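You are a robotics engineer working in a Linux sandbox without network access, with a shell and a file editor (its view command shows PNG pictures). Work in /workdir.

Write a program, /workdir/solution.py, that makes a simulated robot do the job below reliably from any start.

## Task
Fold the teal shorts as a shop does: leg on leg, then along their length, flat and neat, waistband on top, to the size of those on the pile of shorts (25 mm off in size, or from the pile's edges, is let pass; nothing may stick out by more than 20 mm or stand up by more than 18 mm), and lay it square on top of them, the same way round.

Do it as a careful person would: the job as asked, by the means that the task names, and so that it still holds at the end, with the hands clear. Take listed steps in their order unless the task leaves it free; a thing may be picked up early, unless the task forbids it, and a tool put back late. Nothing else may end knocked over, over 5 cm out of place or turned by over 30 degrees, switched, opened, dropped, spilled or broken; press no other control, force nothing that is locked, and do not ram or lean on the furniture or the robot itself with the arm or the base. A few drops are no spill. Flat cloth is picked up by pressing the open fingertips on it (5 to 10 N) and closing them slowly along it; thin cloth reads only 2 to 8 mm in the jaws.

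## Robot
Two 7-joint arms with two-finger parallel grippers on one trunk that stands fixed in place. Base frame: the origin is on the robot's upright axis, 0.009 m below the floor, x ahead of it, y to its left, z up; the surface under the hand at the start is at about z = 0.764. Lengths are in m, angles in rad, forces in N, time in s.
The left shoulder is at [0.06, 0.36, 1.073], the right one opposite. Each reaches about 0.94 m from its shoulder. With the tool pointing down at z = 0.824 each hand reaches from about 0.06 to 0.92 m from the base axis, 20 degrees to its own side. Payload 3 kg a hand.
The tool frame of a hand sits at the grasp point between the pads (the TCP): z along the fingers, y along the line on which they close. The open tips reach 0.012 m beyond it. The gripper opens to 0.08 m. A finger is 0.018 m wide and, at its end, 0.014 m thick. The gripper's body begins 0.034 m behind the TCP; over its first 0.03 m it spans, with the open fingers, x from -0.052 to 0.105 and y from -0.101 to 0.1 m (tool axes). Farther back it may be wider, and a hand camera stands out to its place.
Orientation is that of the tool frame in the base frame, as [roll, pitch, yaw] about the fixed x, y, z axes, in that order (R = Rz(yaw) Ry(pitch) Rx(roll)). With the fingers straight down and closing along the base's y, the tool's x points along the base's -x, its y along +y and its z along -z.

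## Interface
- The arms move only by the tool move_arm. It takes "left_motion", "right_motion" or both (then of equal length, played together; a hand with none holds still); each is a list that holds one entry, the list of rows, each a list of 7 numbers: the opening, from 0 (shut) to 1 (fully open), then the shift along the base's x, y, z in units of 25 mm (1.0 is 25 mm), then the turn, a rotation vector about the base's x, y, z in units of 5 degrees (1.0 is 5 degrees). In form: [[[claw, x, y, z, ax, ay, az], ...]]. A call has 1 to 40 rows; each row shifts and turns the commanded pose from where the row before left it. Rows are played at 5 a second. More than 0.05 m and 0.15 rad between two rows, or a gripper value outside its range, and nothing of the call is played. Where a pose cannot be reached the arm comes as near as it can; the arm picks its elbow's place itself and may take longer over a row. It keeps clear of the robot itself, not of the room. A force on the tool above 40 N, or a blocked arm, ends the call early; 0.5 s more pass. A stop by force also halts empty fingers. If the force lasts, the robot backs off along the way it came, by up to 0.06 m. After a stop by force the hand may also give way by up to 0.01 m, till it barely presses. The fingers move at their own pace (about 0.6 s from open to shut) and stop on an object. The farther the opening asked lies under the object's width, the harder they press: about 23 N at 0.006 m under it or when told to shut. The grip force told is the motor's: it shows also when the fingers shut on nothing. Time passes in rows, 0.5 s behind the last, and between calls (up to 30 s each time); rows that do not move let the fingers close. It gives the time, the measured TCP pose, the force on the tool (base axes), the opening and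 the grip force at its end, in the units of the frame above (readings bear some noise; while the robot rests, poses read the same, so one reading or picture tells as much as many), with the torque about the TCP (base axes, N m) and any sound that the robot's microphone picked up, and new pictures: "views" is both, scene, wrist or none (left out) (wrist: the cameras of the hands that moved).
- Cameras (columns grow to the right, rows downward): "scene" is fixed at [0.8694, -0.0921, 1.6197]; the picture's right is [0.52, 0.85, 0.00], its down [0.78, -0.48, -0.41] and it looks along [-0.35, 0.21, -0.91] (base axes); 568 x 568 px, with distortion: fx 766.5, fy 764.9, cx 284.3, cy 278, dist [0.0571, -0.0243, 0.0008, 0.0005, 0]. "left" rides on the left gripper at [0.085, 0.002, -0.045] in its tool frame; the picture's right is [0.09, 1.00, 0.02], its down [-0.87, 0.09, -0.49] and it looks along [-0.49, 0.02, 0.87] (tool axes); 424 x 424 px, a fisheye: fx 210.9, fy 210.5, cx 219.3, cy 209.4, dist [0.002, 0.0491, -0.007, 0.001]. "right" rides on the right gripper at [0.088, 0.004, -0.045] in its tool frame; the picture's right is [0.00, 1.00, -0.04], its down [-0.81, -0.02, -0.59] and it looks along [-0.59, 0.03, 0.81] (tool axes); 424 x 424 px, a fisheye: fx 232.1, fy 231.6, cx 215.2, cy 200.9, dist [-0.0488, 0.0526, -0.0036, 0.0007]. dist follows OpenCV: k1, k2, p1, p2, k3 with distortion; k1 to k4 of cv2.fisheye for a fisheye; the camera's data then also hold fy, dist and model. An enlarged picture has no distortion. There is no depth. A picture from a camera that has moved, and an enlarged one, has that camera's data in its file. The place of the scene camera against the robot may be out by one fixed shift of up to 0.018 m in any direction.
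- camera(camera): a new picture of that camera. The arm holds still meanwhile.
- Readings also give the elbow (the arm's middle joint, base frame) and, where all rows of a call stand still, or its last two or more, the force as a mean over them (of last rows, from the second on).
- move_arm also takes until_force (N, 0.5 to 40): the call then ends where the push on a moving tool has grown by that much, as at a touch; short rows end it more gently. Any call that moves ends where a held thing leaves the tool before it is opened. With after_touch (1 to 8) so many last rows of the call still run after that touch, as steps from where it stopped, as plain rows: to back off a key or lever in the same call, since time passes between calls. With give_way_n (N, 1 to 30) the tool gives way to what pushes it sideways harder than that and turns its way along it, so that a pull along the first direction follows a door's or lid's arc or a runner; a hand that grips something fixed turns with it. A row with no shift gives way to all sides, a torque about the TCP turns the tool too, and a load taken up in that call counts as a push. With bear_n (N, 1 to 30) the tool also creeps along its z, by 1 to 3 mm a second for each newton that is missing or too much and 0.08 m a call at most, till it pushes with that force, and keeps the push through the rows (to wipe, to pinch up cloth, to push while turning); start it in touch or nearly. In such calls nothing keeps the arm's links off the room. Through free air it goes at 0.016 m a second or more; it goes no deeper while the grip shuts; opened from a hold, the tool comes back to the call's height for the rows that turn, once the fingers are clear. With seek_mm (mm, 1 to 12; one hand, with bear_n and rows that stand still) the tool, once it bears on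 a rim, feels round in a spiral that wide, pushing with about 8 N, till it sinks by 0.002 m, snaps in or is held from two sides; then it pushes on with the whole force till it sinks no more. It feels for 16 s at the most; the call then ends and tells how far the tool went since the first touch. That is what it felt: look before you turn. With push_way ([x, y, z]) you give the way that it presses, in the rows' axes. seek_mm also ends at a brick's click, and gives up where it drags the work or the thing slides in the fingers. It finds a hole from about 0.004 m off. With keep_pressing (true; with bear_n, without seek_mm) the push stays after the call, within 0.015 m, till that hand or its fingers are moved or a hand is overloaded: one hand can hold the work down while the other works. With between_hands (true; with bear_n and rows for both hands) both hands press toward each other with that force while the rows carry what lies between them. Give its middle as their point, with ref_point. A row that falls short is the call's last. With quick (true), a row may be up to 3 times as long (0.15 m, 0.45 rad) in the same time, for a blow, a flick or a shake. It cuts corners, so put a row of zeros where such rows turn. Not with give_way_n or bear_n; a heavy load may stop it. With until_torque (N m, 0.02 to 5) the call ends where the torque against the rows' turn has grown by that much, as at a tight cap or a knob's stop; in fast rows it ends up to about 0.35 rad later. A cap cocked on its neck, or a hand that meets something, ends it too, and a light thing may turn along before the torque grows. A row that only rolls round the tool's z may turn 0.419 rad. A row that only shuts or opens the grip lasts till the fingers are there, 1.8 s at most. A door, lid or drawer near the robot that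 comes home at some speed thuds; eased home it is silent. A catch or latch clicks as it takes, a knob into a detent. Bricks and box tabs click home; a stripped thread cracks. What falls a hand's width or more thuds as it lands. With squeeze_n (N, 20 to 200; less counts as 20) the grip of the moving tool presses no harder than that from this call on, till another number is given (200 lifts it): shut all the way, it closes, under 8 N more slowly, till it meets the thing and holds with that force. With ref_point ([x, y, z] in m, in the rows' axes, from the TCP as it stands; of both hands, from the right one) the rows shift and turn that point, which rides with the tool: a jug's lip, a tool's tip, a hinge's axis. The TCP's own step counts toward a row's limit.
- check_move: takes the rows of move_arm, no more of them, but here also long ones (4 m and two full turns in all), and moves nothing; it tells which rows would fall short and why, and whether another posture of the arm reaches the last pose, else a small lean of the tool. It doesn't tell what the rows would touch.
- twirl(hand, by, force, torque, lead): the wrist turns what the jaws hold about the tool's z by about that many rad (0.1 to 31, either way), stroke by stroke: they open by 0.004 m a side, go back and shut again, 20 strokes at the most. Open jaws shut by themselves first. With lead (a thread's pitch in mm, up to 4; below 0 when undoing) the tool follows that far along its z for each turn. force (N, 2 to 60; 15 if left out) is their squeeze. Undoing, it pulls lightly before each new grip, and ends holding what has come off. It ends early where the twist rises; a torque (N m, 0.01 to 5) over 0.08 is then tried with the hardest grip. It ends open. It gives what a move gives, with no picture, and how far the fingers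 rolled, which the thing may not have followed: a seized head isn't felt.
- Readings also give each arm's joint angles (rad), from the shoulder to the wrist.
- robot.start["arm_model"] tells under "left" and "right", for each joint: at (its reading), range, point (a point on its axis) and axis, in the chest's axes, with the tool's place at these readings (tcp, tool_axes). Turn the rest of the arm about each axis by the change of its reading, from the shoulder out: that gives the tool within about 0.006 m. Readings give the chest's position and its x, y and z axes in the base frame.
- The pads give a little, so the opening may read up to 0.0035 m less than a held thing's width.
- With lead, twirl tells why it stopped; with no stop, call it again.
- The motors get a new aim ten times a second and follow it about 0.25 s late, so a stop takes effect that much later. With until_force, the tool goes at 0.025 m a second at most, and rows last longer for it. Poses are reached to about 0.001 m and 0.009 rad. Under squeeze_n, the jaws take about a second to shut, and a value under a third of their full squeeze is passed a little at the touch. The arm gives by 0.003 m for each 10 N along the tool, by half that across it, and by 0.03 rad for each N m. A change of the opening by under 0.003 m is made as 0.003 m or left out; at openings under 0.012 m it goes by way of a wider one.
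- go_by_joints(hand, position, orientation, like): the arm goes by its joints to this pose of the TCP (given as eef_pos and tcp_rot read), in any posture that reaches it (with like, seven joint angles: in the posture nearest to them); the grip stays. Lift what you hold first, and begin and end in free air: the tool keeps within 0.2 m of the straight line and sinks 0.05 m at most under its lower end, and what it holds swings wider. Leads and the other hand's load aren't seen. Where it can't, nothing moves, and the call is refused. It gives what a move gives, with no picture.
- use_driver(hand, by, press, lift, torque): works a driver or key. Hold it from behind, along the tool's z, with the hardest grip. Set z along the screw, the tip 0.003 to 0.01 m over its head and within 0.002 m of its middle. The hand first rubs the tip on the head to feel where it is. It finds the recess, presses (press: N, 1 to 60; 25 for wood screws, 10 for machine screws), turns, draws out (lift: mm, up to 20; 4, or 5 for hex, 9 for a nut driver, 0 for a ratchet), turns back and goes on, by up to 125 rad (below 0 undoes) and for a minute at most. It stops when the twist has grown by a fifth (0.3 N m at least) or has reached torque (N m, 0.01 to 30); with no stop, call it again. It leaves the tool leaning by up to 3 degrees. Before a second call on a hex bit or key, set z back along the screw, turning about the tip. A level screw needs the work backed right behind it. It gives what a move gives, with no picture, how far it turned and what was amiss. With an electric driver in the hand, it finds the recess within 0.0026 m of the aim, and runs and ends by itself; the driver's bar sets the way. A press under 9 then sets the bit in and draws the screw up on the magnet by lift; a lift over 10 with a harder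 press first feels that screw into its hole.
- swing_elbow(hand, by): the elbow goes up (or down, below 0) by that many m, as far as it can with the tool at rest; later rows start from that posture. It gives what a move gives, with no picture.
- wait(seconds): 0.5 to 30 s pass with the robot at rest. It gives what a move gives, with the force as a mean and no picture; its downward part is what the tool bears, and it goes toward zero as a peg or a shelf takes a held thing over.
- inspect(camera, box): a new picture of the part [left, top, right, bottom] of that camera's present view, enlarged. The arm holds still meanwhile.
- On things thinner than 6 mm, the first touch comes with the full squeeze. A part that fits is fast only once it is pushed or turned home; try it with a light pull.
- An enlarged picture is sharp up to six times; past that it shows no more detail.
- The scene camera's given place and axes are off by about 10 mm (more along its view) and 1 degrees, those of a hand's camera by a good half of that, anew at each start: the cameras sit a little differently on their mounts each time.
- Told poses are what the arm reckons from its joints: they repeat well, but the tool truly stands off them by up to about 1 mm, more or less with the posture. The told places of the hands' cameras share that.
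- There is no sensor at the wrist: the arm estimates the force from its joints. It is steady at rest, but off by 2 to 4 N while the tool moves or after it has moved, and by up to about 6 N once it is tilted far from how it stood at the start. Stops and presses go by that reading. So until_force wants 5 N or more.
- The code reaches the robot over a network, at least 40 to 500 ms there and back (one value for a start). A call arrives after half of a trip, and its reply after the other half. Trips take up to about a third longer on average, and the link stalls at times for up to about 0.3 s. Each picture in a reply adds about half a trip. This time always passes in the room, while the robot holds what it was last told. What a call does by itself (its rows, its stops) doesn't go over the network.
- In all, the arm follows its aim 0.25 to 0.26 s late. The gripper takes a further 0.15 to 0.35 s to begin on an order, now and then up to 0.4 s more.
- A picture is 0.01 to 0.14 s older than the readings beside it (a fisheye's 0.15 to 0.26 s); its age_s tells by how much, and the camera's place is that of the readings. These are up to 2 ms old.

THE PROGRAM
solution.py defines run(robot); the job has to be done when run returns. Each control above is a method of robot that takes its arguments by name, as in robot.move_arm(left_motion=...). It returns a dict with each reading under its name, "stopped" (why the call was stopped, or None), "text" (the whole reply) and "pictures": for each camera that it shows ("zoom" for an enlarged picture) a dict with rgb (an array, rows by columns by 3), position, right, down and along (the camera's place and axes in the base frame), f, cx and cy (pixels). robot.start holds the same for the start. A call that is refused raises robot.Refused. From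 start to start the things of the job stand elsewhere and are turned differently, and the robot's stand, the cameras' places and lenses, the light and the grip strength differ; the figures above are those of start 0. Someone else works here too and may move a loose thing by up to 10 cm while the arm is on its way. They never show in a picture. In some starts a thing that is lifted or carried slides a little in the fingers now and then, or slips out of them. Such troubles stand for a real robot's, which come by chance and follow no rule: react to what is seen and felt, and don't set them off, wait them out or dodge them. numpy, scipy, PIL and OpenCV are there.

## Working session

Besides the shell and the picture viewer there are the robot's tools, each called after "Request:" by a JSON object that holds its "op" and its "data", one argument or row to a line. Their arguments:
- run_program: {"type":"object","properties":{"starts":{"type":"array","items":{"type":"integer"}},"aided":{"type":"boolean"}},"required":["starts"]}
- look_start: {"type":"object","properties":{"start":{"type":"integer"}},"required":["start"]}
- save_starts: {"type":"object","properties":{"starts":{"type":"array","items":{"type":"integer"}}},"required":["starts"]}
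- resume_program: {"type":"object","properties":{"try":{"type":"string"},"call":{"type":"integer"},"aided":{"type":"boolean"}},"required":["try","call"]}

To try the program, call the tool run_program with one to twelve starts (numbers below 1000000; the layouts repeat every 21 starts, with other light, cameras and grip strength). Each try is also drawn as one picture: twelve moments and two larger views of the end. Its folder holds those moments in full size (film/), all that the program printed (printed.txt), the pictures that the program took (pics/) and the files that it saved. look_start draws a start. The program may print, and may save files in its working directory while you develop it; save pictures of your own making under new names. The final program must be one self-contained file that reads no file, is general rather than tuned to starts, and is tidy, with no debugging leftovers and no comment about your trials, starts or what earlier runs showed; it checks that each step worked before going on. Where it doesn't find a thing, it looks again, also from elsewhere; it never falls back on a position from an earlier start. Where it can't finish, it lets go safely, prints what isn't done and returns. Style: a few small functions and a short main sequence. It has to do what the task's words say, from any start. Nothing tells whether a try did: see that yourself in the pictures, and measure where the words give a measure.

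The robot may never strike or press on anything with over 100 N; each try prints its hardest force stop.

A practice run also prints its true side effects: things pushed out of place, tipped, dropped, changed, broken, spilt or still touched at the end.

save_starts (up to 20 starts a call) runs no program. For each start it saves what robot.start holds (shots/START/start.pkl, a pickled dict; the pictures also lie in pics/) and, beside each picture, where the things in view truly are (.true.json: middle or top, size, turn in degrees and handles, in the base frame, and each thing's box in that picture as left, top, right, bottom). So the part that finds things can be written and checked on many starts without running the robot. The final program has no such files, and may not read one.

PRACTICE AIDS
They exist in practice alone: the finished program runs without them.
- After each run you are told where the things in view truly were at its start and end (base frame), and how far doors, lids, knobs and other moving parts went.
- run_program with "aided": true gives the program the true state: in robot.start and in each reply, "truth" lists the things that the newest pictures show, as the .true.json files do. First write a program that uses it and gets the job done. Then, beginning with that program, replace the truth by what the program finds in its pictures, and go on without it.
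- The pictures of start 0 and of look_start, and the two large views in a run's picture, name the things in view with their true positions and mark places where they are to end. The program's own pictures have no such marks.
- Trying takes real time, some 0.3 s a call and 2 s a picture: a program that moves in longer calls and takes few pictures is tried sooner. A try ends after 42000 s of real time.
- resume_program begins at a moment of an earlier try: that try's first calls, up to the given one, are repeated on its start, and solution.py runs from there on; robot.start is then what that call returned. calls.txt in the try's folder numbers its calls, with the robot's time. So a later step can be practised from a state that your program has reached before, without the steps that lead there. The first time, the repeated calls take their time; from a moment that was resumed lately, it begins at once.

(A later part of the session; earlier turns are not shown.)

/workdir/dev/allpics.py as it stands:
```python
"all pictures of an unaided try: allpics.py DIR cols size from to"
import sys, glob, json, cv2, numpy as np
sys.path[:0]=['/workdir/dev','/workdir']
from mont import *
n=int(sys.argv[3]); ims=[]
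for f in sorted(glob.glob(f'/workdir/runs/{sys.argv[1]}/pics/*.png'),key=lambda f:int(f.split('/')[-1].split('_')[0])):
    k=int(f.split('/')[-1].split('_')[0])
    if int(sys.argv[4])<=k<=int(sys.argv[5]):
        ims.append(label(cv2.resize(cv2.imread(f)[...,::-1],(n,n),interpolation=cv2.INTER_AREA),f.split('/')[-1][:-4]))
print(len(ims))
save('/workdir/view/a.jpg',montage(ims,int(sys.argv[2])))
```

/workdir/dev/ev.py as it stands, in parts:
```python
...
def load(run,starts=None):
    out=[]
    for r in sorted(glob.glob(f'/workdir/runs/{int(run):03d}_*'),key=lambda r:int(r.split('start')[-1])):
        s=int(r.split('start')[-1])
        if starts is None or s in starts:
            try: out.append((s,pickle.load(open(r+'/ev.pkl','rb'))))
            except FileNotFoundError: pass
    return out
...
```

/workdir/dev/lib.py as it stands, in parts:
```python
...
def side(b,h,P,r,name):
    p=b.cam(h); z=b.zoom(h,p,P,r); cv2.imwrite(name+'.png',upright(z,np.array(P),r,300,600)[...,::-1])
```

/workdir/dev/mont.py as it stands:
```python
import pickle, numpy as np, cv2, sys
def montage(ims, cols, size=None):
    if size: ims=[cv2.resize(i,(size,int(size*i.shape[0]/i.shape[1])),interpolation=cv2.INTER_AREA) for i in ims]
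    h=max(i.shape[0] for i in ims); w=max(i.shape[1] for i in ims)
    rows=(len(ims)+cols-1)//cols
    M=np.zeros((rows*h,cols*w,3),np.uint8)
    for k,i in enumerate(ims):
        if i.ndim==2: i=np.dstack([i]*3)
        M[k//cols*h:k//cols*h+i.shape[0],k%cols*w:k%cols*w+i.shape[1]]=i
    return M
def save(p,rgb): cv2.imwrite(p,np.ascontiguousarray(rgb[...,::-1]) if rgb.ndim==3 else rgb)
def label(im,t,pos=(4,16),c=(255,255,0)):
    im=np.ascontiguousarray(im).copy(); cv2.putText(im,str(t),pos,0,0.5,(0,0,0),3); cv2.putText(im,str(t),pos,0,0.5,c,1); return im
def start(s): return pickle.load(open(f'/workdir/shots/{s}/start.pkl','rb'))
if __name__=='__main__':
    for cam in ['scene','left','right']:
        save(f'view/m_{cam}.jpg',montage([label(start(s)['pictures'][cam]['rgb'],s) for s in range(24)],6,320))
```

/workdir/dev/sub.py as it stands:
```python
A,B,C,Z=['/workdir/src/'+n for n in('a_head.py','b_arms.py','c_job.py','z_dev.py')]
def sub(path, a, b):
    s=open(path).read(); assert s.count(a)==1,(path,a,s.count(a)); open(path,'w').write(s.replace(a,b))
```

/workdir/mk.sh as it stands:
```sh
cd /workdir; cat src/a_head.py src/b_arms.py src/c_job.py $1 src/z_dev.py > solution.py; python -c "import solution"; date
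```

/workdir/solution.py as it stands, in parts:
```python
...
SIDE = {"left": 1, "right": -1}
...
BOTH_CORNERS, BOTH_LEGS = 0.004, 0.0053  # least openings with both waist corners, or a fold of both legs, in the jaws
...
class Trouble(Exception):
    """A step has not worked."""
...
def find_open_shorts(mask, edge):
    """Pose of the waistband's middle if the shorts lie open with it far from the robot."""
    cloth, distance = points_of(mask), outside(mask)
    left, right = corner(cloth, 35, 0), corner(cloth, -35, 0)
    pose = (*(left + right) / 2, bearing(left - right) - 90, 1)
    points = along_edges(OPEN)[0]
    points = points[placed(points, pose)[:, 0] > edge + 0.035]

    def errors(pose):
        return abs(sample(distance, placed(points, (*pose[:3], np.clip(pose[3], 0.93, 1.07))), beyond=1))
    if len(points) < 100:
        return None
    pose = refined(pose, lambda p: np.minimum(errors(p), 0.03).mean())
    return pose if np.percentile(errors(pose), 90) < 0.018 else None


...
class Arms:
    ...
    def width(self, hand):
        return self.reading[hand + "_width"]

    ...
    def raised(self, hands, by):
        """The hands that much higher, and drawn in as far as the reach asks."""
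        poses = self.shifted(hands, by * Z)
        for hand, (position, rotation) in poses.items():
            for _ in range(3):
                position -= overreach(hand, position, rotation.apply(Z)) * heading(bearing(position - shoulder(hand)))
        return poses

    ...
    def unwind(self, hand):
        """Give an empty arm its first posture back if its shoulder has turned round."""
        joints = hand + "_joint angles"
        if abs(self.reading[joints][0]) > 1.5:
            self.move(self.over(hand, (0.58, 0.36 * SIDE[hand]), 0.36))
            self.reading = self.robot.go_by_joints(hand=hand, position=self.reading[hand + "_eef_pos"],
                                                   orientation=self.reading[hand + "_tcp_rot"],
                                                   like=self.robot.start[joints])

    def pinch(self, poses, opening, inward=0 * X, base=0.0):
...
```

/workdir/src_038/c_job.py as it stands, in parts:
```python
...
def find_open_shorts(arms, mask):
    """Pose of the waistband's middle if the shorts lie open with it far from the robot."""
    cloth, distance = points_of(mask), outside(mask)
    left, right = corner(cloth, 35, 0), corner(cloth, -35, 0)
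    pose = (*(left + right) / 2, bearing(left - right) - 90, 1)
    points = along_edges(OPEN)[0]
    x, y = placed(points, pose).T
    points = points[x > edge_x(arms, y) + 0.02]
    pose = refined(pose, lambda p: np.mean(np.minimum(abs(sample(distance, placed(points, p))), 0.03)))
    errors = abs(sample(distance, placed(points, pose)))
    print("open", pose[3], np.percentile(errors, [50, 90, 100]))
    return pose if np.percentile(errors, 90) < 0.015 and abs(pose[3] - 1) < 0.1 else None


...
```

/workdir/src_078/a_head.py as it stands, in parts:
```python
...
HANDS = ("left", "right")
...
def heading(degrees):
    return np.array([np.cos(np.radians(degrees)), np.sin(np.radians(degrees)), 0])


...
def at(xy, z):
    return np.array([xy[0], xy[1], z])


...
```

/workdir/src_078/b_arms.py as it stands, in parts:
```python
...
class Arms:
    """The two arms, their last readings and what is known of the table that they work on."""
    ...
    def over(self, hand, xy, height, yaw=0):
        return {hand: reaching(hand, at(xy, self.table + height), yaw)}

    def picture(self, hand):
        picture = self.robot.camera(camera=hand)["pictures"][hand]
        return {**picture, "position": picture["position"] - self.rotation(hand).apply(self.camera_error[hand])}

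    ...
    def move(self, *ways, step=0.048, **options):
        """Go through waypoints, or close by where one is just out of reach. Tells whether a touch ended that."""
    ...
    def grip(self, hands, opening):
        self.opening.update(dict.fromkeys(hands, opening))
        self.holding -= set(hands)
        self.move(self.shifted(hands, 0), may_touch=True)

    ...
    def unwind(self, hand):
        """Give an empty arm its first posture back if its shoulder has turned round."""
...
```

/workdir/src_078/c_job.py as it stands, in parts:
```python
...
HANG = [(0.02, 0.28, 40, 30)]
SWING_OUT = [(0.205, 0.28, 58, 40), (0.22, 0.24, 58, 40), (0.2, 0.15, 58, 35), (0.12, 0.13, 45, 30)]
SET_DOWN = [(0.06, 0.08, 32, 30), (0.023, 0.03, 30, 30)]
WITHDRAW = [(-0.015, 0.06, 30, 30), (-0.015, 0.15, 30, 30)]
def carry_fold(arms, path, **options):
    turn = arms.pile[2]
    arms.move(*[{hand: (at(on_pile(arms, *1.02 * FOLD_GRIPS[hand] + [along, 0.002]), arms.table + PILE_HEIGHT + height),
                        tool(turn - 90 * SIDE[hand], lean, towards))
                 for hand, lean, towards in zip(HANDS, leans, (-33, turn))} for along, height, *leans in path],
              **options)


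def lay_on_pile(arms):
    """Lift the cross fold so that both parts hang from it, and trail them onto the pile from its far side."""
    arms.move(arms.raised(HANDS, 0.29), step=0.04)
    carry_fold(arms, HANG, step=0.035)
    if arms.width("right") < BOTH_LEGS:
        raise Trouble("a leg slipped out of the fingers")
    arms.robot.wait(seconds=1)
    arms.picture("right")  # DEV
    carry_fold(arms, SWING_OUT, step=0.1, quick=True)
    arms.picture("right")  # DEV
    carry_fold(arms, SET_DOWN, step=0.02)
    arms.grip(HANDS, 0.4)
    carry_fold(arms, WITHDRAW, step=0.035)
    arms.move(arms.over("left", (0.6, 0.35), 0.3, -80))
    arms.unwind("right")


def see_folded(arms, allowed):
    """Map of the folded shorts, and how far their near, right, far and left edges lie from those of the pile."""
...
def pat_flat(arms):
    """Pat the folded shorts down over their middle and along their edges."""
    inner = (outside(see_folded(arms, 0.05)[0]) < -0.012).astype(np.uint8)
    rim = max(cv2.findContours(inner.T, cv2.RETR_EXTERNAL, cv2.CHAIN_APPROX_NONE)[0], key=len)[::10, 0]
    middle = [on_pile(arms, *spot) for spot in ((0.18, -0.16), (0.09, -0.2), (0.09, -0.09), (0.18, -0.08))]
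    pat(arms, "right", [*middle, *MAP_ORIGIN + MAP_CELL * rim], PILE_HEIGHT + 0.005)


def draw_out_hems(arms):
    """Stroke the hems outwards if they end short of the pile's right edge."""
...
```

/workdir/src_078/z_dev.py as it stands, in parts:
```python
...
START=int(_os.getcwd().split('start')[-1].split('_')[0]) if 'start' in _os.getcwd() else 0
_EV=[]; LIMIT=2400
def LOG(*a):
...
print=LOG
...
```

```bash
cd /workdir && cat > src/exp.py <<'E'

def var(path, out, ease):
    return [(a + o, h, l - ease, r - ease) for (a, h, l, r), o in zip(path, out)]

def run(robot):
    arms = Arms(robot)
    arms.opening = dict.fromkeys(HANDS, 0); arms.holding = set(HANDS)
    arms.table, arms.pile, arms.edge = 0.7535, np.array([0.5017, -0.0179, 8.9, 0.973]), np.array([0.42, 0])
    arms.camera_error["right"] = np.array([0.011, -0.0025, 0])
    arms.robot.start = dict(robot.start, **{"right_joint angles": [0.141, -0.236, 0.131, 2.168, 0.033, 1.204, 0.258]})
    q = lambda: ' '.join('%.1f,%.1f' % (arms.reading[h + '_joint angles'][1], arms.reading[h + '_joint angles'][5]) for h in HANDS)
    for hang, out, ease, quick in VARIANTS:
        carry_fold(arms, var(HANG, [hang], ease), step=0.035)
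        q0 = q(); t = arms.robot.wait(seconds=1)["t"]
        carry_fold(arms, var(SWING_OUT, out, ease), **(dict(step=0.1, quick=True) if quick else dict(step=0.03)))
        dt = arms.reading["t"] - t
        arms.picture("left")
        T = robot.truth
        P = arms.pile; A = np.array([heading(P[2]), heading(P[2] + 90), Z]); O = at(P, arms.table + 0.031)
        print("V", hang, str(out), ease, quick, dt, q0, "|", q(), (1e3 * (np.array([*T["teal"]["own_corners"]]) - O) @ A.T)[:, 0].round(), str(T.get("beige", {}).get("middle")))
    carry_fold(arms, SET_DOWN, step=0.02)
    arms.grip(HANDS, 0.4)
    carry_fold(arms, WITHDRAW, step=0.035)
    arms.move(arms.over("left", (0.6, 0.35), 0.3, -80))
    arms.unwind("right")
    see_folded(arms, 0.05)

VARIANTS = [(0.08, (0.05, 0.05, 0.02, 0.01), 0, True), (0, (0,) * 4, 18, True), (0, (0,) * 4, 0, True), (0, (0,) * 4, 0, False),
            (0.08, (0.05, 0.05, 0.02, 0.01), 0, False), (0.08, (0.08, 0.07, 0.02, 0.01), 0, False), (0.08, (0.08, 0.07, 0.02, 0.01), 0, True)]
E
sh mk.sh src/exp.py
```

```text
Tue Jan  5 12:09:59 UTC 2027
```

Request:
{"op": "resume_program", "data": {
  "try": "078_start117",
  "call": 480,
  "aided": true
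}}

```text
start 117: the program ran to its end; ended at 1079 s after 32 calls; force stops 0; side effects: none; picture: runs/081_start117/film.png
truly, at the start (base frame, m): teal shorts middle [0.661, 0.285, 0.785], its own corners (two of the hem, then the upper outer ends) [[0.61, 0.321, 0.754], [0.637, 0.213, 0.754], [0.615, 0.194, 0.778], [0.567, 0.321, 0.757]], the middle of its top edge [0.658, 0.199, 0.798], 19% lying open; folded beige shorts middle [0.646, -0.132, 0.776]; folded blue shorts middle [0.642, -0.139, 0.76]
truly, at the end (base frame, m): teal shorts middle [0.641, -0.127, 0.793], its own corners (two of the hem, then the upper outer ends) [[0.731, -0.242, 0.799], [0.717, -0.28, 0.793], [0.786, -0.163, 0.779], [0.79, -0.142, 0.775]], the middle of its top edge [0.762, 0.015, 0.801], 30% lying open; folded beige shorts middle [0.645, -0.133, 0.775]; folded blue shorts middle [0.642, -0.139, 0.76]
```

```bash
cd /workdir && cp src_078/solution.py solution.py; grep -v "^#" runs/081_start117/log.txt | cut -c1-200; python dev/allpics.py 081_start117 4 380 1 2000
```

```text
V 0.08 (0.05, 0.05, 0.02, 0.01) 0 True 1.8 0.2,0.1 -0.1,0.3 | 0.5,-0.3 0.3,-0.0 [236.0, 178.0, 302.0, 309.0] None
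V 0 (0, 0, 0, 0) 18 True 1.6 0.0,0.6 -0.2,0.8 | 0.5,0.1 0.3,0.5 [228.0, 194.0, 294.0, 300.0] None
V 0 (0, 0, 0, 0) 0 True 1.6 -0.0,0.1 -0.3,0.4 | 0.5,-0.4 0.3,-0.0 [234.0, 199.0, 299.0, 304.0] None
V 0 (0, 0, 0, 0) 0 False 3.8 -0.0,0.1 -0.4,0.4 | 0.5,-0.3 0.3,-0.0 [212.0, 183.0, 251.0, 247.0] None
V 0.08 (0.05, 0.05, 0.02, 0.01) 0 False 3.8 0.2,0.1 -0.1,0.3 | 0.6,-0.4 0.4,0.0 [242.0, 211.0, 286.0, 274.0] None
V 0.08 (0.08, 0.07, 0.02, 0.01) 0 False 4.3 0.2,0.1 -0.1,0.4 | 0.6,-0.1 0.4,0.0 [245.0, 213.0, 303.0, 291.0] None
V 0.08 (0.08, 0.07, 0.02, 0.01) 0 True 3.7 0.5,-0.6 -0.2,0.4 | 0.6,-0.1 -0.6,0.4 [236.0, 207.0, 290.0, 285.0] None
EXC [('run', 968), ('move', 352), ('play', 345)] FellShort('a pose is out of reach')
7
```

View /workdir/view/a.jpg

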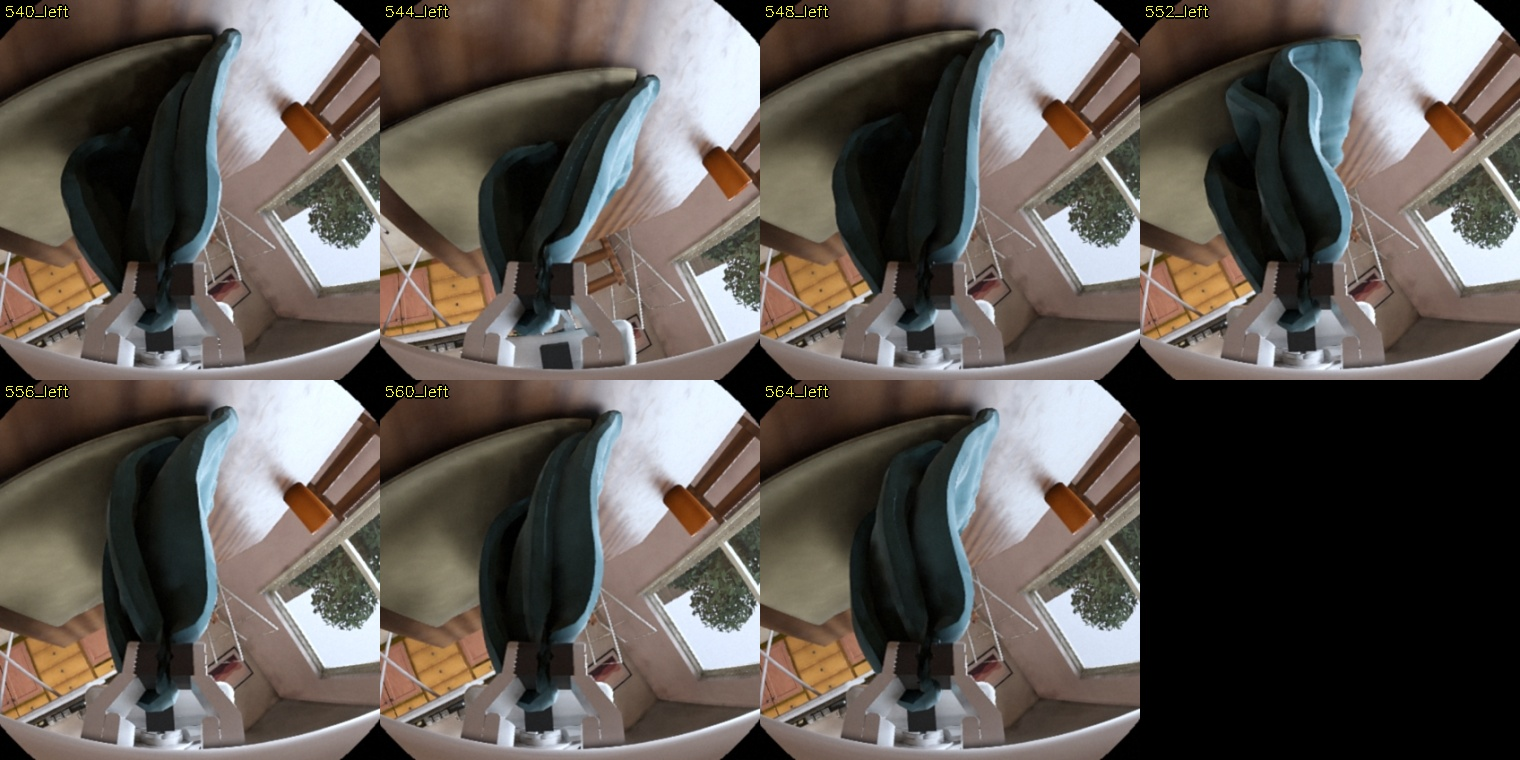

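```bash
cd /workdir && tail -7 runs/081_start117/log.txt | cut -c1-420; tail -3 runs/080_start133/log.txt | cut -c1-420; python - <<'E'
import pickle,glob
D=pickle.load(open('/workdir/runs/081_start117/ev.pkl','rb'))
for e in [e for e in D['ev'] if e[0]=='read'][-9:]: print(e[1],e[3]['left_joint angles'],e[3]['right_joint angles'])
for d in sorted(glob.glob('/workdir/runs/07[2349]_*')):
    try: D=pickle.load(open(d+'/ev.pkl','rb'))
    except Exception: continue
    R=[e for e in D['ev'] if e[0]=='read']
    for a,b in zip(R,R[1:]):
        if 'unwind' in a[2] and 'unwind' in b[2]:
            for h in ('left','right'):
                if abs(a[3][h+'_joint angles'][0]-b[3][h+'_joint angles'][0])>0.1: print(d[-3:],a[2][-18:],h,[round(v,1) for v in a[3][h+'_joint angles']],[round(v,1) for v in b[3][h+'_joint angles']])
print(pickle.load(open('/workdir/shots/0/start.pkl','rb'))['arm_model']['left']['range'])
E
```

```text
#27 559|1071 carry_fold l(0.632 -0.012 0.915) F5 w5.2 r(0.654 -0.209 0.916) F3 w6.4  
V 0.08 (0.08, 0.07, 0.02, 0.01) 0 True 3.7 0.5,-0.6 -0.2,0.4 | 0.6,-0.1 -0.6,0.4 [236.0, 207.0, 290.0, 285.0] None
#29 601|1074 carry_fold l(0.529 -0.029 0.814) F3 w5.2 r(0.549 -0.228 0.815) F3 w6.4  
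#30 621|1075 grip l(0.528 -0.028 0.814) F4 w32.0 r(0.549 -0.228 0.815) F2 w32.4  
#31 645|1077 carry_fold l(0.490 -0.035 0.935) F2 w32.0 r(0.512 -0.232 0.934) F2 w32.4  
#32 646|1079  l(0.516 0.062 0.962) F2 w32.0 r(0.512 -0.232 0.934) F2 w32.4  ['left hand out of reach, approached as far as the arm can: row 3 (row 3: joint 6, 7 at its end (1 is at the shoulder); short by 0.035 m and 0.052 rad)']
EXC [('run', 968), ('move', 352), ('play', 345)] FellShort('a pose is out of reach')
#152 253|306  l(0.577 0.269 0.950) F3 w80.1 r(0.578 0.074 0.951) F0 w80.1  
#153 254|307  l(0.578 0.269 0.987) F2 w80.1 r(0.579 0.073 0.977) F1 w80.1  ['right hand out of reach, approached as far as the arm can: row 1 (row 1: joint 1 at its end (1 is at the shoulder); short by 0.011 m and 0.0 rad)']
EXC [('run', 969), ('move', 352), ('play', 345)] FellShort('a pose is out of reach')
22 [1.337, 0.197, -0.7, 2.176, 0.415, 0.122, -1.114] [1.363, -0.143, -1.124, 2.34, -0.445, 0.37, -1.14]
23 [0.796, 0.567, -0.108, 1.761, 2.25, -0.065, -2.953] [0.81, 0.387, -0.45, 2.251, 0.819, 0.04, -2.108]
25 [0.267, 0.461, 0.536, 1.513, 2.585, -0.574, -3.513] [1.484, -0.192, -1.241, 2.334, -0.543, 0.393, -1.075]
26 [0.267, 0.461, 0.536, 1.513, 2.587, -0.572, -3.513] [1.48, -0.192, -1.239, 2.334, -0.541, 0.393, -1.077]
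27 [0.773, 0.562, -0.089, 1.754, 2.318, -0.065, -3.039] [2.367, -0.574, -2.171, 2.171, -1.447, 0.384, -0.41]
29 [0.789, 0.661, 0.075, 1.85, 2.176, -0.209, -2.812] [2.334, -0.635, -2.238, 2.372, -2.121, 0.394, 0.19]
30 [0.798, 0.66, 0.066, 1.855, 2.178, -0.206, -2.81] [2.334, -0.637, -2.241, 2.368, -2.11, 0.386, 0.182]
31 [0.567, 0.435, 0.367, 1.871, 2.412, -0.452, -3.096] [2.328, 0.063, -2.225, 2.7, -1.004, -0.079, -0.595]
32 [0.218, 0.372, 0.483, 1.862, 2.759, -0.569, -3.627] [2.377, 0.063, -2.267, 2.707, -0.962, -0.077, -0.632]
t45 edge/let_go/unwind left [2.0, 0.3, -2.1, 2.1, 0.3, 1.2, -0.2] [0.1, -0.1, -0.1, 2.1, -0.0, 1.2, 0.0]
t46 edge/let_go/unwind left [2.0, 0.2, -2.1, 2.1, 0.2, 1.2, -0.2] [0.1, -0.1, -0.0, 2.1, -0.0, 1.1, 0.0]
t47 lay_on_pile/unwind right [2.2, 0.2, -2.2, 2.1, 0.2, 1.2, -0.1] [0.2, -0.1, -0.2, 2.1, -0.0, 1.1, 0.0]
t54 edge/let_go/unwind left [1.4, -0.5, -1.3, 2.1, -0.5, 1.3, 0.4] [0.0, -0.1, -0.0, 2.1, -0.0, 1.2, 0.0]
t54 lay_on_pile/unwind right [2.1, 0.2, -2.2, 2.1, 0.2, 1.2, -0.1] [0.2, -0.1, -0.2, 2.1, -0.0, 1.2, 0.0]
t56 legs/let_go/unwind left [2.3, 0.2, -2.4, 2.1, 0.1, 1.2, -0.1] [0.0, -0.1, 0.0, 2.1, -0.0, 1.2, 0.0]
t47 lay_on_pile/unwind right [2.2, 0.2, -2.3, 2.1, 0.2, 1.1, -0.1] [0.2, -0.1, -0.2, 2.1, -0.0, 1.1, 0.0]
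t56 edge/let_go/unwind left [2.1, 0.2, -2.1, 2.1, 0.2, 1.2, -0.1] [0.0, -0.1, -0.0, 2.1, -0.0, 1.2, 0.0]
t56 side/let_go/unwind right [1.8, 0.4, -1.9, 2.1, 0.4, 1.2, -0.3] [0.3, -0.1, -0.3, 2.1, -0.0, 1.2, 0.0]
t76 lay_on_pile/unwind right [1.6, 0.6, -1.9, 2.0, 0.6, 1.4, -0.5] [0.0, -0.1, -0.0, 2.1, -0.0, 1.2, 0.0]
101 side/let_go/unwind right [1.7, -1.0, -1.2, 2.0, -0.9, 1.6, 0.7] [0.3, -0.1, -0.3, 2.1, -0.0, 1.2, 0.0]
102 lay_on_pile/unwind right [2.2, 0.2, -2.2, 2.1, 0.2, 1.2, -0.1] [-0.0, -0.1, 0.0, 2.1, 0.0, 1.2, -0.0]
t93 edge/let_go/unwind left [2.0, 0.3, -2.0, 2.1, 0.3, 1.2, -0.2] [0.3, -0.1, -0.3, 2.1, -0.0, 1.2, 0.0]
t96 edge/let_go/unwind left [1.9, 0.3, -2.0, 2.1, 0.3, 1.2, -0.2] [0.1, -0.1, -0.1, 2.1, -0.0, 1.2, 0.0]
t96 lay_on_pile/unwind right [2.1, 0.2, -2.2, 2.1, 0.2, 1.2, -0.1] [0.3, -0.1, -0.3, 2.1, -0.0, 1.2, 0.0]
t96 side/let_go/unwind left [-1.6, -0.7, 1.3, 2.0, 0.7, 1.4, -0.5] [-0.0, -0.1, 0.0, 2.1, -0.0, 1.2, 0.0]
117 unwind right [1.5, 0.8, -1.9, 2.0, 0.7, 1.4, -0.6] [0.1, -0.1, -0.1, 2.1, 0.0, 1.2, 0.0]
[[-2.86234, 2.86234], [-1.72788, 1.72788], [-2.86234, 2.86234], [0.10472, 3.03687], [-2.86234, 2.86234], [-0.57596, 3.12414], [-3.64774, 2.07694]]
```

```bash
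cd /workdir && sed -n '/^def lay_on_pile/,/^def see_folded/p' src/c_job.py && PYTHONPATH=dev python - <<'E'
from sub import *
import re
s=open('/workdir/src/c_job.py').read()
a=s.index('def lay_on_pile'); b=s.index('    carry_fold(arms, SET_DOWN')
s=s[:a]+'''def swing_out(arms):
    """Swing the hanging waistband beyond the pile's far edge, and once more if the arms were too slow for that."""
    spare_reach = np.clip(0.57 - arms.pile[0], 0, 0.08) * np.array([0.55, 0, -220, -220])  # farther, and less lean
    for _ in range(4):
        carry_fold(arms, HANG + spare_reach, step=0.035)
        if arms.width("right") < BOTH_LEGS:
            raise Trouble("a leg slipped out of the fingers")
        hung, still = arms.reading["t"], arms.robot.wait(seconds=1)["t"]
        carry_fold(arms, SWING_OUT + spare_reach, step=0.1, quick=True)
        arms.picture("left"); print("swing", arms.reading["t"] - still, still - hung)  # DEV
        if arms.reading["t"] - still < still - hung + 0.45:  # its rows last as long as the wait
            return
    raise Trouble("the waistband could not be swung out")


def lay_on_pile(arms):
    """Lift the cross fold so that both parts hang from it, and trail them onto the pile from its far side."""
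    arms.move(arms.raised(HANDS, 0.29), step=0.04)
    swing_out(arms)
'''+s[b:]
open('/workdir/src/c_job.py','w').write(s)
sub(A,'''    if len(points) < 100:
        return None''','''    if len(points) < 100 or math.dist(left, right) < 0.33:
        return None''')
sub(A,'''if the shorts lie open with it far from the robot."""''','''if the shorts lie open, with it at full breadth and far from the robot."""''')
sub(B,'''        if abs(self.reading[joints][0]) > 1.5:
            self.move(self.over(hand, (0.58, 0.36 * SIDE[hand]), 0.36))
            self.reading = self.robot.go_by_joints(hand=hand, position=self.reading[hand + "_eef_pos"],
                                                   orientation=self.reading[hand + "_tcp_rot"],
                                                   like=self.robot.start[joints])
''','''        if abs(self.reading[joints][0]) < 1.5:
            return
        for x, height in ((0.58, 0.36), (0.62, 0.44), (0.54, 0.3)):
            self.move(self.over(hand, (x, 0.36 * SIDE[hand]), height))
            with suppress(self.robot.Refused):
                self.reading = self.robot.go_by_joints(hand=hand, position=self.reading[hand + "_eef_pos"],
                                                       orientation=self.reading[hand + "_tcp_rot"],
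                                                       like=self.robot.start[joints])
                return
''')
E
cat > src/exp.py <<'E'

def run(robot):
    arms = Arms(robot)
    arms.opening = dict.fromkeys(HANDS, 0); arms.holding = set(HANDS)
    arms.table, arms.pile, arms.edge = 0.7535, np.array([0.5017, -0.0179, 8.9, 0.973]), np.array([0.42, 0])
    arms.camera_error["right"] = np.array([0.011, -0.0025, 0])
    arms.robot.start = dict(robot.start, **{"right_joint angles": [0.141, -0.236, 0.131, 2.168, 0.033, 1.204, 0.258]})
    swing_out(arms)
    carry_fold(arms, SET_DOWN, step=0.02)
    arms.grip(HANDS, 0.4)
    carry_fold(arms, WITHDRAW, step=0.035)
    arms.move(arms.over("left", (0.6, 0.35), 0.3, -80))
    arms.unwind("right")
    pat_flat(arms); draw_out_hems(arms)
E
cat > dev/land.py <<'E'
import sys; sys.path[:0]=['/workdir/dev','/workdir']
from ev import *
import solution as S
for s,D in load(sys.argv[1]):
    P=D['pile']; A=np.array([S.heading(P[2]),S.heading(P[2]+90),[0,0,1]]); O=np.array([P[0],P[1],D['table']+0.031]); out=[]; last=''
    for e in D['ev']:
        if e[0]=='pic' and 'teal' in e[5]:
            T=e[5]['teal']; c=(1e3*(np.array(T['own_corners'])-O)@A.T).round().astype(int)
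            if 'swing_out' in e[2]: out.append('land%s'%c[:,0].tolist())
            if 'see_folded' in e[2]: last='end%s top%.0f'%(c[:,:2].tolist(),1e3*(T['top_z']-O[2]))
    print(s,P[:2].round(2),*out,last)
E
sh mk.sh src/exp.py
```

```text
def lay_on_pile(arms):
    """Lift the cross fold so that both parts hang from it, and trail them onto the pile from its far side."""
    arms.move(arms.raised(HANDS, 0.29), step=0.04)
    carry_fold(arms, HANG, step=0.035)
    if arms.width("right") < BOTH_LEGS:
        raise Trouble("a leg slipped out of the fingers")
    arms.robot.wait(seconds=1)
    arms.picture("right")  # DEV
    carry_fold(arms, SWING_OUT, step=0.1, quick=True)
    arms.picture("right")  # DEV
    carry_fold(arms, SET_DOWN, step=0.02)
    arms.grip(HANDS, 0.4)
    carry_fold(arms, WITHDRAW, step=0.035)
    arms.move(arms.over("left", (0.6, 0.35), 0.3, -80))
    arms.unwind("right")


def see_folded(arms, allowed):
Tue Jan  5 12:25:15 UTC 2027
```

Request:
{"op": "resume_program", "data": {
  "try": "078_start117",
  "call": 480,
  "aided": true
}}

```text
start 117: the program ran to its end; ended at 1119 s after 23 calls; force stops 0; side effects: none; picture: runs/082_start117/film.png
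truly, at the start (base frame, m): teal shorts middle [0.661, 0.285, 0.785], its own corners (two of the hem, then the upper outer ends) [[0.61, 0.321, 0.754], [0.637, 0.213, 0.754], [0.615, 0.194, 0.778], [0.567, 0.321, 0.757]], the middle of its top edge [0.658, 0.199, 0.798], 19% lying open; folded beige shorts middle [0.646, -0.132, 0.776]; folded blue shorts middle [0.642, -0.139, 0.76]
truly, at the end (base frame, m): teal shorts middle [0.647, -0.127, 0.79], its own corners (two of the hem, then the upper outer ends) [[0.731, -0.252, 0.797], [0.715, -0.288, 0.789], [0.792, -0.159, 0.769], [0.794, -0.144, 0.761]], the middle of its top edge [0.774, 0.017, 0.784], 31% lying open; folded beige shorts middle [0.644, -0.133, 0.775]; folded blue shorts middle [0.642, -0.139, 0.76]
```

```bash
cd /workdir && cp src_078/solution.py solution.py; grep -v "^#" runs/082_start117/log.txt | cut -c1-200; python dev/land.py 82; python dev/allpics.py 082_start117 4 380 1 2000
```

```text
swing 1.6 1.6
R [-1, -2, 6, -5]
R [-3, -3, 7, -9]
117 [ 0.5  -0.02] land[260, 210, 330, 334] end[[190, -267], [169, -300], [265, -184], [269, -170]] top25
3
```

View /workdir/view/a.jpg

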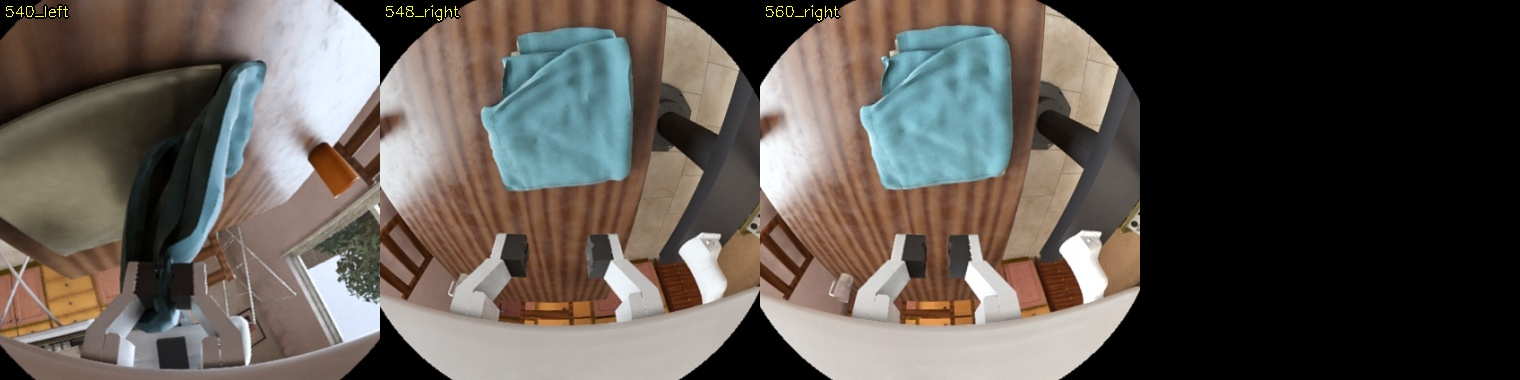

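```bash
cd /workdir && PYTHONPATH=dev python - <<'E'
from sub import *
sub(C,'np.array([0.55, 0, -220, -220])','np.array([0.15, 0, -220, -220])')
E
sed -i 's/LIMIT=2400/LIMIT=5000/' src/z_dev.py; sh mk.sh
```

```text
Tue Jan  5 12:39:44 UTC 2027
```

Request:
{"op": "run_program", "data": {
  "starts": [129,130,131,132,134,138,139,140,143,144,147,159],
  "aided": true
}}

```text
start 129: the program ran to its end; ended at 716 s after 283 calls; force stops 0; side effects: none; picture: runs/083_start129/film.png
truly, at the start (base frame, m): teal shorts middle [0.692, 0.186, 0.792], its own corners (two of the hem, then the upper outer ends) [[0.642, 0.224, 0.761], [0.665, 0.115, 0.761], [0.643, 0.097, 0.785], [0.599, 0.226, 0.764]], the middle of its top edge [0.686, 0.1, 0.805], 19% lying open; folded beige shorts middle [0.673, -0.227, 0.783]; folded blue shorts middle [0.669, -0.233, 0.768]
truly, at the end (base frame, m): teal shorts middle [0.666, -0.215, 0.797], its own corners (two of the hem, then the upper outer ends) [[0.743, -0.382, 0.79], [0.763, -0.371, 0.798], [0.822, -0.234, 0.778], [0.818, -0.255, 0.799]], the middle of its top edge [0.793, -0.069, 0.799], 32% lying open; folded beige shorts middle [0.671, -0.225, 0.781]; folded blue shorts middle [0.668, -0.232, 0.767]

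start 130: the program ran to its end; ended at 411 s after 226 calls; force stops 0; side effects: none; picture: runs/083_start130/film.png
truly, at the start (base frame, m): teal shorts middle [0.704, 0.277, 0.777], its own corners (two of the hem, then the upper outer ends) [[0.652, 0.312, 0.746], [0.682, 0.205, 0.747], [0.66, 0.186, 0.771], [0.609, 0.311, 0.75]], the middle of its top edge [0.703, 0.191, 0.791], 19% lying open; folded beige shorts middle [0.724, -0.132, 0.768]; folded blue shorts middle [0.72, -0.138, 0.753]
truly, at the end (base frame, m): teal shorts middle [0.705, -0.023, 0.802], its own corners (two of the hem, then the upper outer ends) [[0.607, 0.006, 0.754], [0.653, 0.009, 0.759], [0.749, -0.067, 0.777], [0.74, -0.086, 0.778]], the middle of its top edge [0.814, 0.058, 0.755], 16% lying open; folded beige shorts middle [0.724, -0.132, 0.768]; folded blue shorts middle [0.72, -0.138, 0.753]

start 131: the program ran to its end; ended at 601 s after 273 calls; force stops 0; side effects: teal shorts is still touched; picture: runs/083_start131/film.png
truly, at the start (base frame, m): teal shorts middle [0.698, 0.176, 0.777], its own corners (two of the hem, then the upper outer ends) [[0.652, 0.218, 0.747], [0.665, 0.108, 0.747], [0.641, 0.092, 0.771], [0.61, 0.224, 0.75]], the middle of its top edge [0.684, 0.091, 0.791], 19% lying open; folded beige shorts middle [0.662, -0.231, 0.769]; folded blue shorts middle [0.656, -0.236, 0.753]
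truly, at the end (base frame, m): teal shorts middle [0.728, 0.241, 0.753], its own corners (two of the hem, then the upper outer ends) [[0.895, 0.557, 0.769], [0.95, -0.004, 0.779], [0.538, 0.073, 0.77], [0.547, 0.402, 0.779]], the middle of its top edge [0.514, 0.253, 0.75], 70% lying open; folded beige shorts middle [0.662, -0.23, 0.768]; folded blue shorts middle [0.656, -0.236, 0.753]

start 132: the program ran to its end; ended at 450 s after 177 calls; force stops 0; side effects: none; picture: runs/083_start132/film.png
truly, at the start (base frame, m): teal shorts middle [0.708, 0.166, 0.785], its own corners (two of the hem, then the upper outer ends) [[0.658, 0.202, 0.754], [0.684, 0.094, 0.754], [0.662, 0.076, 0.778], [0.615, 0.203, 0.757]], the middle of its top edge [0.705, 0.08, 0.798], 19% lying open; folded beige shorts middle [0.695, -0.255, 0.776]; folded blue shorts middle [0.691, -0.261, 0.76]
truly, at the end (base frame, m): teal shorts middle [0.685, -0.252, 0.79], its own corners (two of the hem, then the upper outer ends) [[0.779, -0.38, 0.784], [0.772, -0.411, 0.785], [0.846, -0.268, 0.789], [0.817, -0.295, 0.796]], the middle of its top edge [0.804, -0.109, 0.792], 30% lying open; folded beige shorts middle [0.694, -0.255, 0.774]; folded blue shorts middle [0.691, -0.261, 0.76]

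start 134: the program ran to its end; ended at 636 s after 300 calls; force stops 0; side effects: teal shorts is still touched; picture: runs/083_start134/film.png
truly, at the start (base frame, m): teal shorts middle [0.713, 0.218, 0.792], its own corners (two of the hem, then the upper outer ends) [[0.666, 0.26, 0.761], [0.682, 0.149, 0.761], [0.658, 0.133, 0.785], [0.624, 0.265, 0.764]], the middle of its top edge [0.701, 0.133, 0.805], 19% lying open; folded beige shorts middle [0.656, -0.197, 0.783]; folded blue shorts middle [0.651, -0.202, 0.767]
truly, at the end (base frame, m): teal shorts middle [0.691, 0.271, 0.777], its own corners (two of the hem, then the upper outer ends) [[0.734, 0.333, 0.76], [0.658, 0.014, 0.77], [0.592, 0.295, 0.775], [0.685, 0.483, 0.796]], the middle of its top edge [0.708, 0.424, 0.789], 30% lying open; folded beige shorts middle [0.657, -0.192, 0.782]; folded blue shorts middle [0.651, -0.2, 0.767]

start 138: the program ran to its end; ended at 498 s after 190 calls; force stops 0; side effects: none; picture: runs/083_start138/film.png
truly, at the start (base frame, m): teal shorts middle [0.661, 0.285, 0.785], its own corners (two of the hem, then the upper outer ends) [[0.61, 0.321, 0.754], [0.637, 0.213, 0.754], [0.615, 0.194, 0.778], [0.567, 0.321, 0.757]], the middle of its top edge [0.658, 0.199, 0.798], 19% lying open; folded beige shorts middle [0.646, -0.132, 0.776]; folded blue shorts middle [0.642, -0.139, 0.76]
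truly, at the end (base frame, m): teal shorts middle [0.631, -0.133, 0.791], its own corners (two of the hem, then the upper outer ends) [[0.716, -0.285, 0.789], [0.724, -0.24, 0.797], [0.778, -0.155, 0.785], [0.782, -0.173, 0.799]], the middle of its top edge [0.758, 0.007, 0.803], 32% lying open; folded beige shorts middle [0.645, -0.132, 0.775]; folded blue shorts middle [0.642, -0.139, 0.76]

start 139: the program ran to its end; ended at 416 s after 179 calls; force stops 0; side effects: none; picture: runs/083_start139/film.png
truly, at the start (base frame, m): teal shorts middle [0.708, 0.164, 0.794], its own corners (two of the hem, then the upper outer ends) [[0.66, 0.205, 0.763], [0.677, 0.095, 0.763], [0.654, 0.078, 0.787], [0.618, 0.209, 0.766]], the middle of its top edge [0.697, 0.079, 0.807], 19% lying open; folded beige shorts middle [0.678, -0.238, 0.785]; folded blue shorts middle [0.673, -0.244, 0.77]
truly, at the end (base frame, m): teal shorts middle [0.67, -0.225, 0.8], its own corners (two of the hem, then the upper outer ends) [[0.737, -0.367, 0.795], [0.735, -0.402, 0.797], [0.825, -0.271, 0.797], [0.806, -0.274, 0.807]], the middle of its top edge [0.819, -0.092, 0.8], 30% lying open; folded beige shorts middle [0.676, -0.238, 0.784]; folded blue shorts middle [0.673, -0.244, 0.769]

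start 140: the program ran to its end; ended at 417 s after 179 calls; force stops 0; side effects: none; picture: runs/083_start140/film.png
truly, at the start (base frame, m): teal shorts middle [0.682, 0.299, 0.784], its own corners (two of the hem, then the upper outer ends) [[0.631, 0.335, 0.753], [0.659, 0.227, 0.753], [0.638, 0.209, 0.778], [0.588, 0.335, 0.757]], the middle of its top edge [0.68, 0.213, 0.798], 19% lying open; folded beige shorts middle [0.706, -0.125, 0.775]; folded blue shorts middle [0.701, -0.131, 0.76]
truly, at the end (base frame, m): teal shorts middle [0.694, -0.119, 0.791], its own corners (two of the hem, then the upper outer ends) [[0.76, -0.277, 0.783], [0.781, -0.243, 0.792], [0.853, -0.139, 0.783], [0.845, -0.158, 0.794]], the middle of its top edge [0.823, 0.024, 0.789], 31% lying open; folded beige shorts middle [0.705, -0.125, 0.774]; folded blue shorts middle [0.701, -0.131, 0.759]

start 143: the program ran to its end; ended at 859 s after 361 calls; force stops 0; side effects: none; picture: runs/083_start143/film.png
truly, at the start (base frame, m): teal shorts middle [0.727, 0.288, 0.784], its own corners (two of the hem, then the upper outer ends) [[0.674, 0.322, 0.753], [0.706, 0.215, 0.753], [0.685, 0.196, 0.778], [0.631, 0.32, 0.757]], the middle of its top edge [0.728, 0.202, 0.797], 19% lying open
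truly, at the end (base frame, m): teal shorts middle [0.724, -0.131, 0.791], its own corners (two of the hem, then the upper outer ends) [[0.819, -0.289, 0.789], [0.774, -0.247, 0.789], [0.871, -0.159, 0.797], [0.879, -0.178, 0.79]], the middle of its top edge [0.846, 0.003, 0.785], 31% lying open; folded beige shorts middle [0.737, -0.134, 0.774]; folded blue shorts middle [0.734, -0.14, 0.759]

start 144: the program ran to its end; ended at 654 s after 314 calls; force stops 0; side effects: teal shorts is still touched; picture: runs/083_start144/film.png
truly, at the start (base frame, m): teal shorts middle [0.738, 0.183, 0.781], its own corners (two of the hem, then the upper outer ends) [[0.692, 0.226, 0.75], [0.705, 0.115, 0.75], [0.681, 0.1, 0.774], [0.65, 0.232, 0.753]], the middle of its top edge [0.724, 0.098, 0.794], 19% lying open; folded beige shorts middle [0.682, -0.231, 0.772]; folded blue shorts middle [0.677, -0.237, 0.756]
truly, at the end (base frame, m): teal shorts middle [0.655, 0.178, 0.764], its own corners (two of the hem, then the upper outer ends) [[0.649, -0.064, 0.755], [0.616, 0.109, 0.789], [0.722, 0.417, 0.75], [0.728, 0.173, 0.754]], the middle of its top edge [0.747, 0.233, 0.751], 35% lying open; folded beige shorts middle [0.681, -0.228, 0.771]; folded blue shorts middle [0.676, -0.237, 0.756]

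start 147: the program ran to its end; ended at 592 s after 264 calls; force stops 0; side effects: teal shorts is still touched; picture: runs/083_start147/film.png
truly, at the start (base frame, m): teal shorts middle [0.714, 0.171, 0.796], its own corners (two of the hem, then the upper outer ends) [[0.661, 0.204, 0.765], [0.694, 0.098, 0.765], [0.673, 0.078, 0.789], [0.618, 0.202, 0.768]], the middle of its top edge [0.716, 0.085, 0.809], 19% lying open; folded beige shorts middle [0.74, -0.243, 0.787]; folded blue shorts middle [0.736, -0.25, 0.771]
truly, at the end (base frame, m): teal shorts middle [0.826, 0.189, 0.771], its own corners (two of the hem, then the upper outer ends) [[0.736, -0.093, 0.789], [0.768, 0.436, 0.765], [0.742, 0.361, 0.792], [0.752, -0.006, 0.777]], the middle of its top edge [0.709, 0.177, 0.767], 50% lying open; folded beige shorts middle [0.74, -0.244, 0.785]; folded blue shorts middle [0.736, -0.25, 0.771]; sparkling water jug middle [1.181, 0.489, 0.829], turned 7.0 degrees

start 159: the program ran to its end; ended at 466 s after 183 calls; force stops 0; side effects: none; picture: runs/083_start159/film.png
truly, at the start (base frame, m): teal shorts middle [0.661, 0.285, 0.785], its own corners (two of the hem, then the upper outer ends) [[0.61, 0.321, 0.754], [0.637, 0.213, 0.754], [0.615, 0.194, 0.778], [0.567, 0.321, 0.757]], the middle of its top edge [0.658, 0.199, 0.798], 19% lying open; folded beige shorts middle [0.646, -0.132, 0.776]; folded blue shorts middle [0.642, -0.139, 0.76]
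truly, at the end (base frame, m): teal shorts middle [0.637, -0.131, 0.79], its own corners (two of the hem, then the upper outer ends) [[0.707, -0.262, 0.785], [0.728, -0.298, 0.784], [0.805, -0.161, 0.78], [0.777, -0.15, 0.797]], the middle of its top edge [0.767, 0.024, 0.791], 32% lying open; folded beige shorts middle [0.645, -0.131, 0.774]; folded blue shorts middle [0.642, -0.139, 0.76]
```

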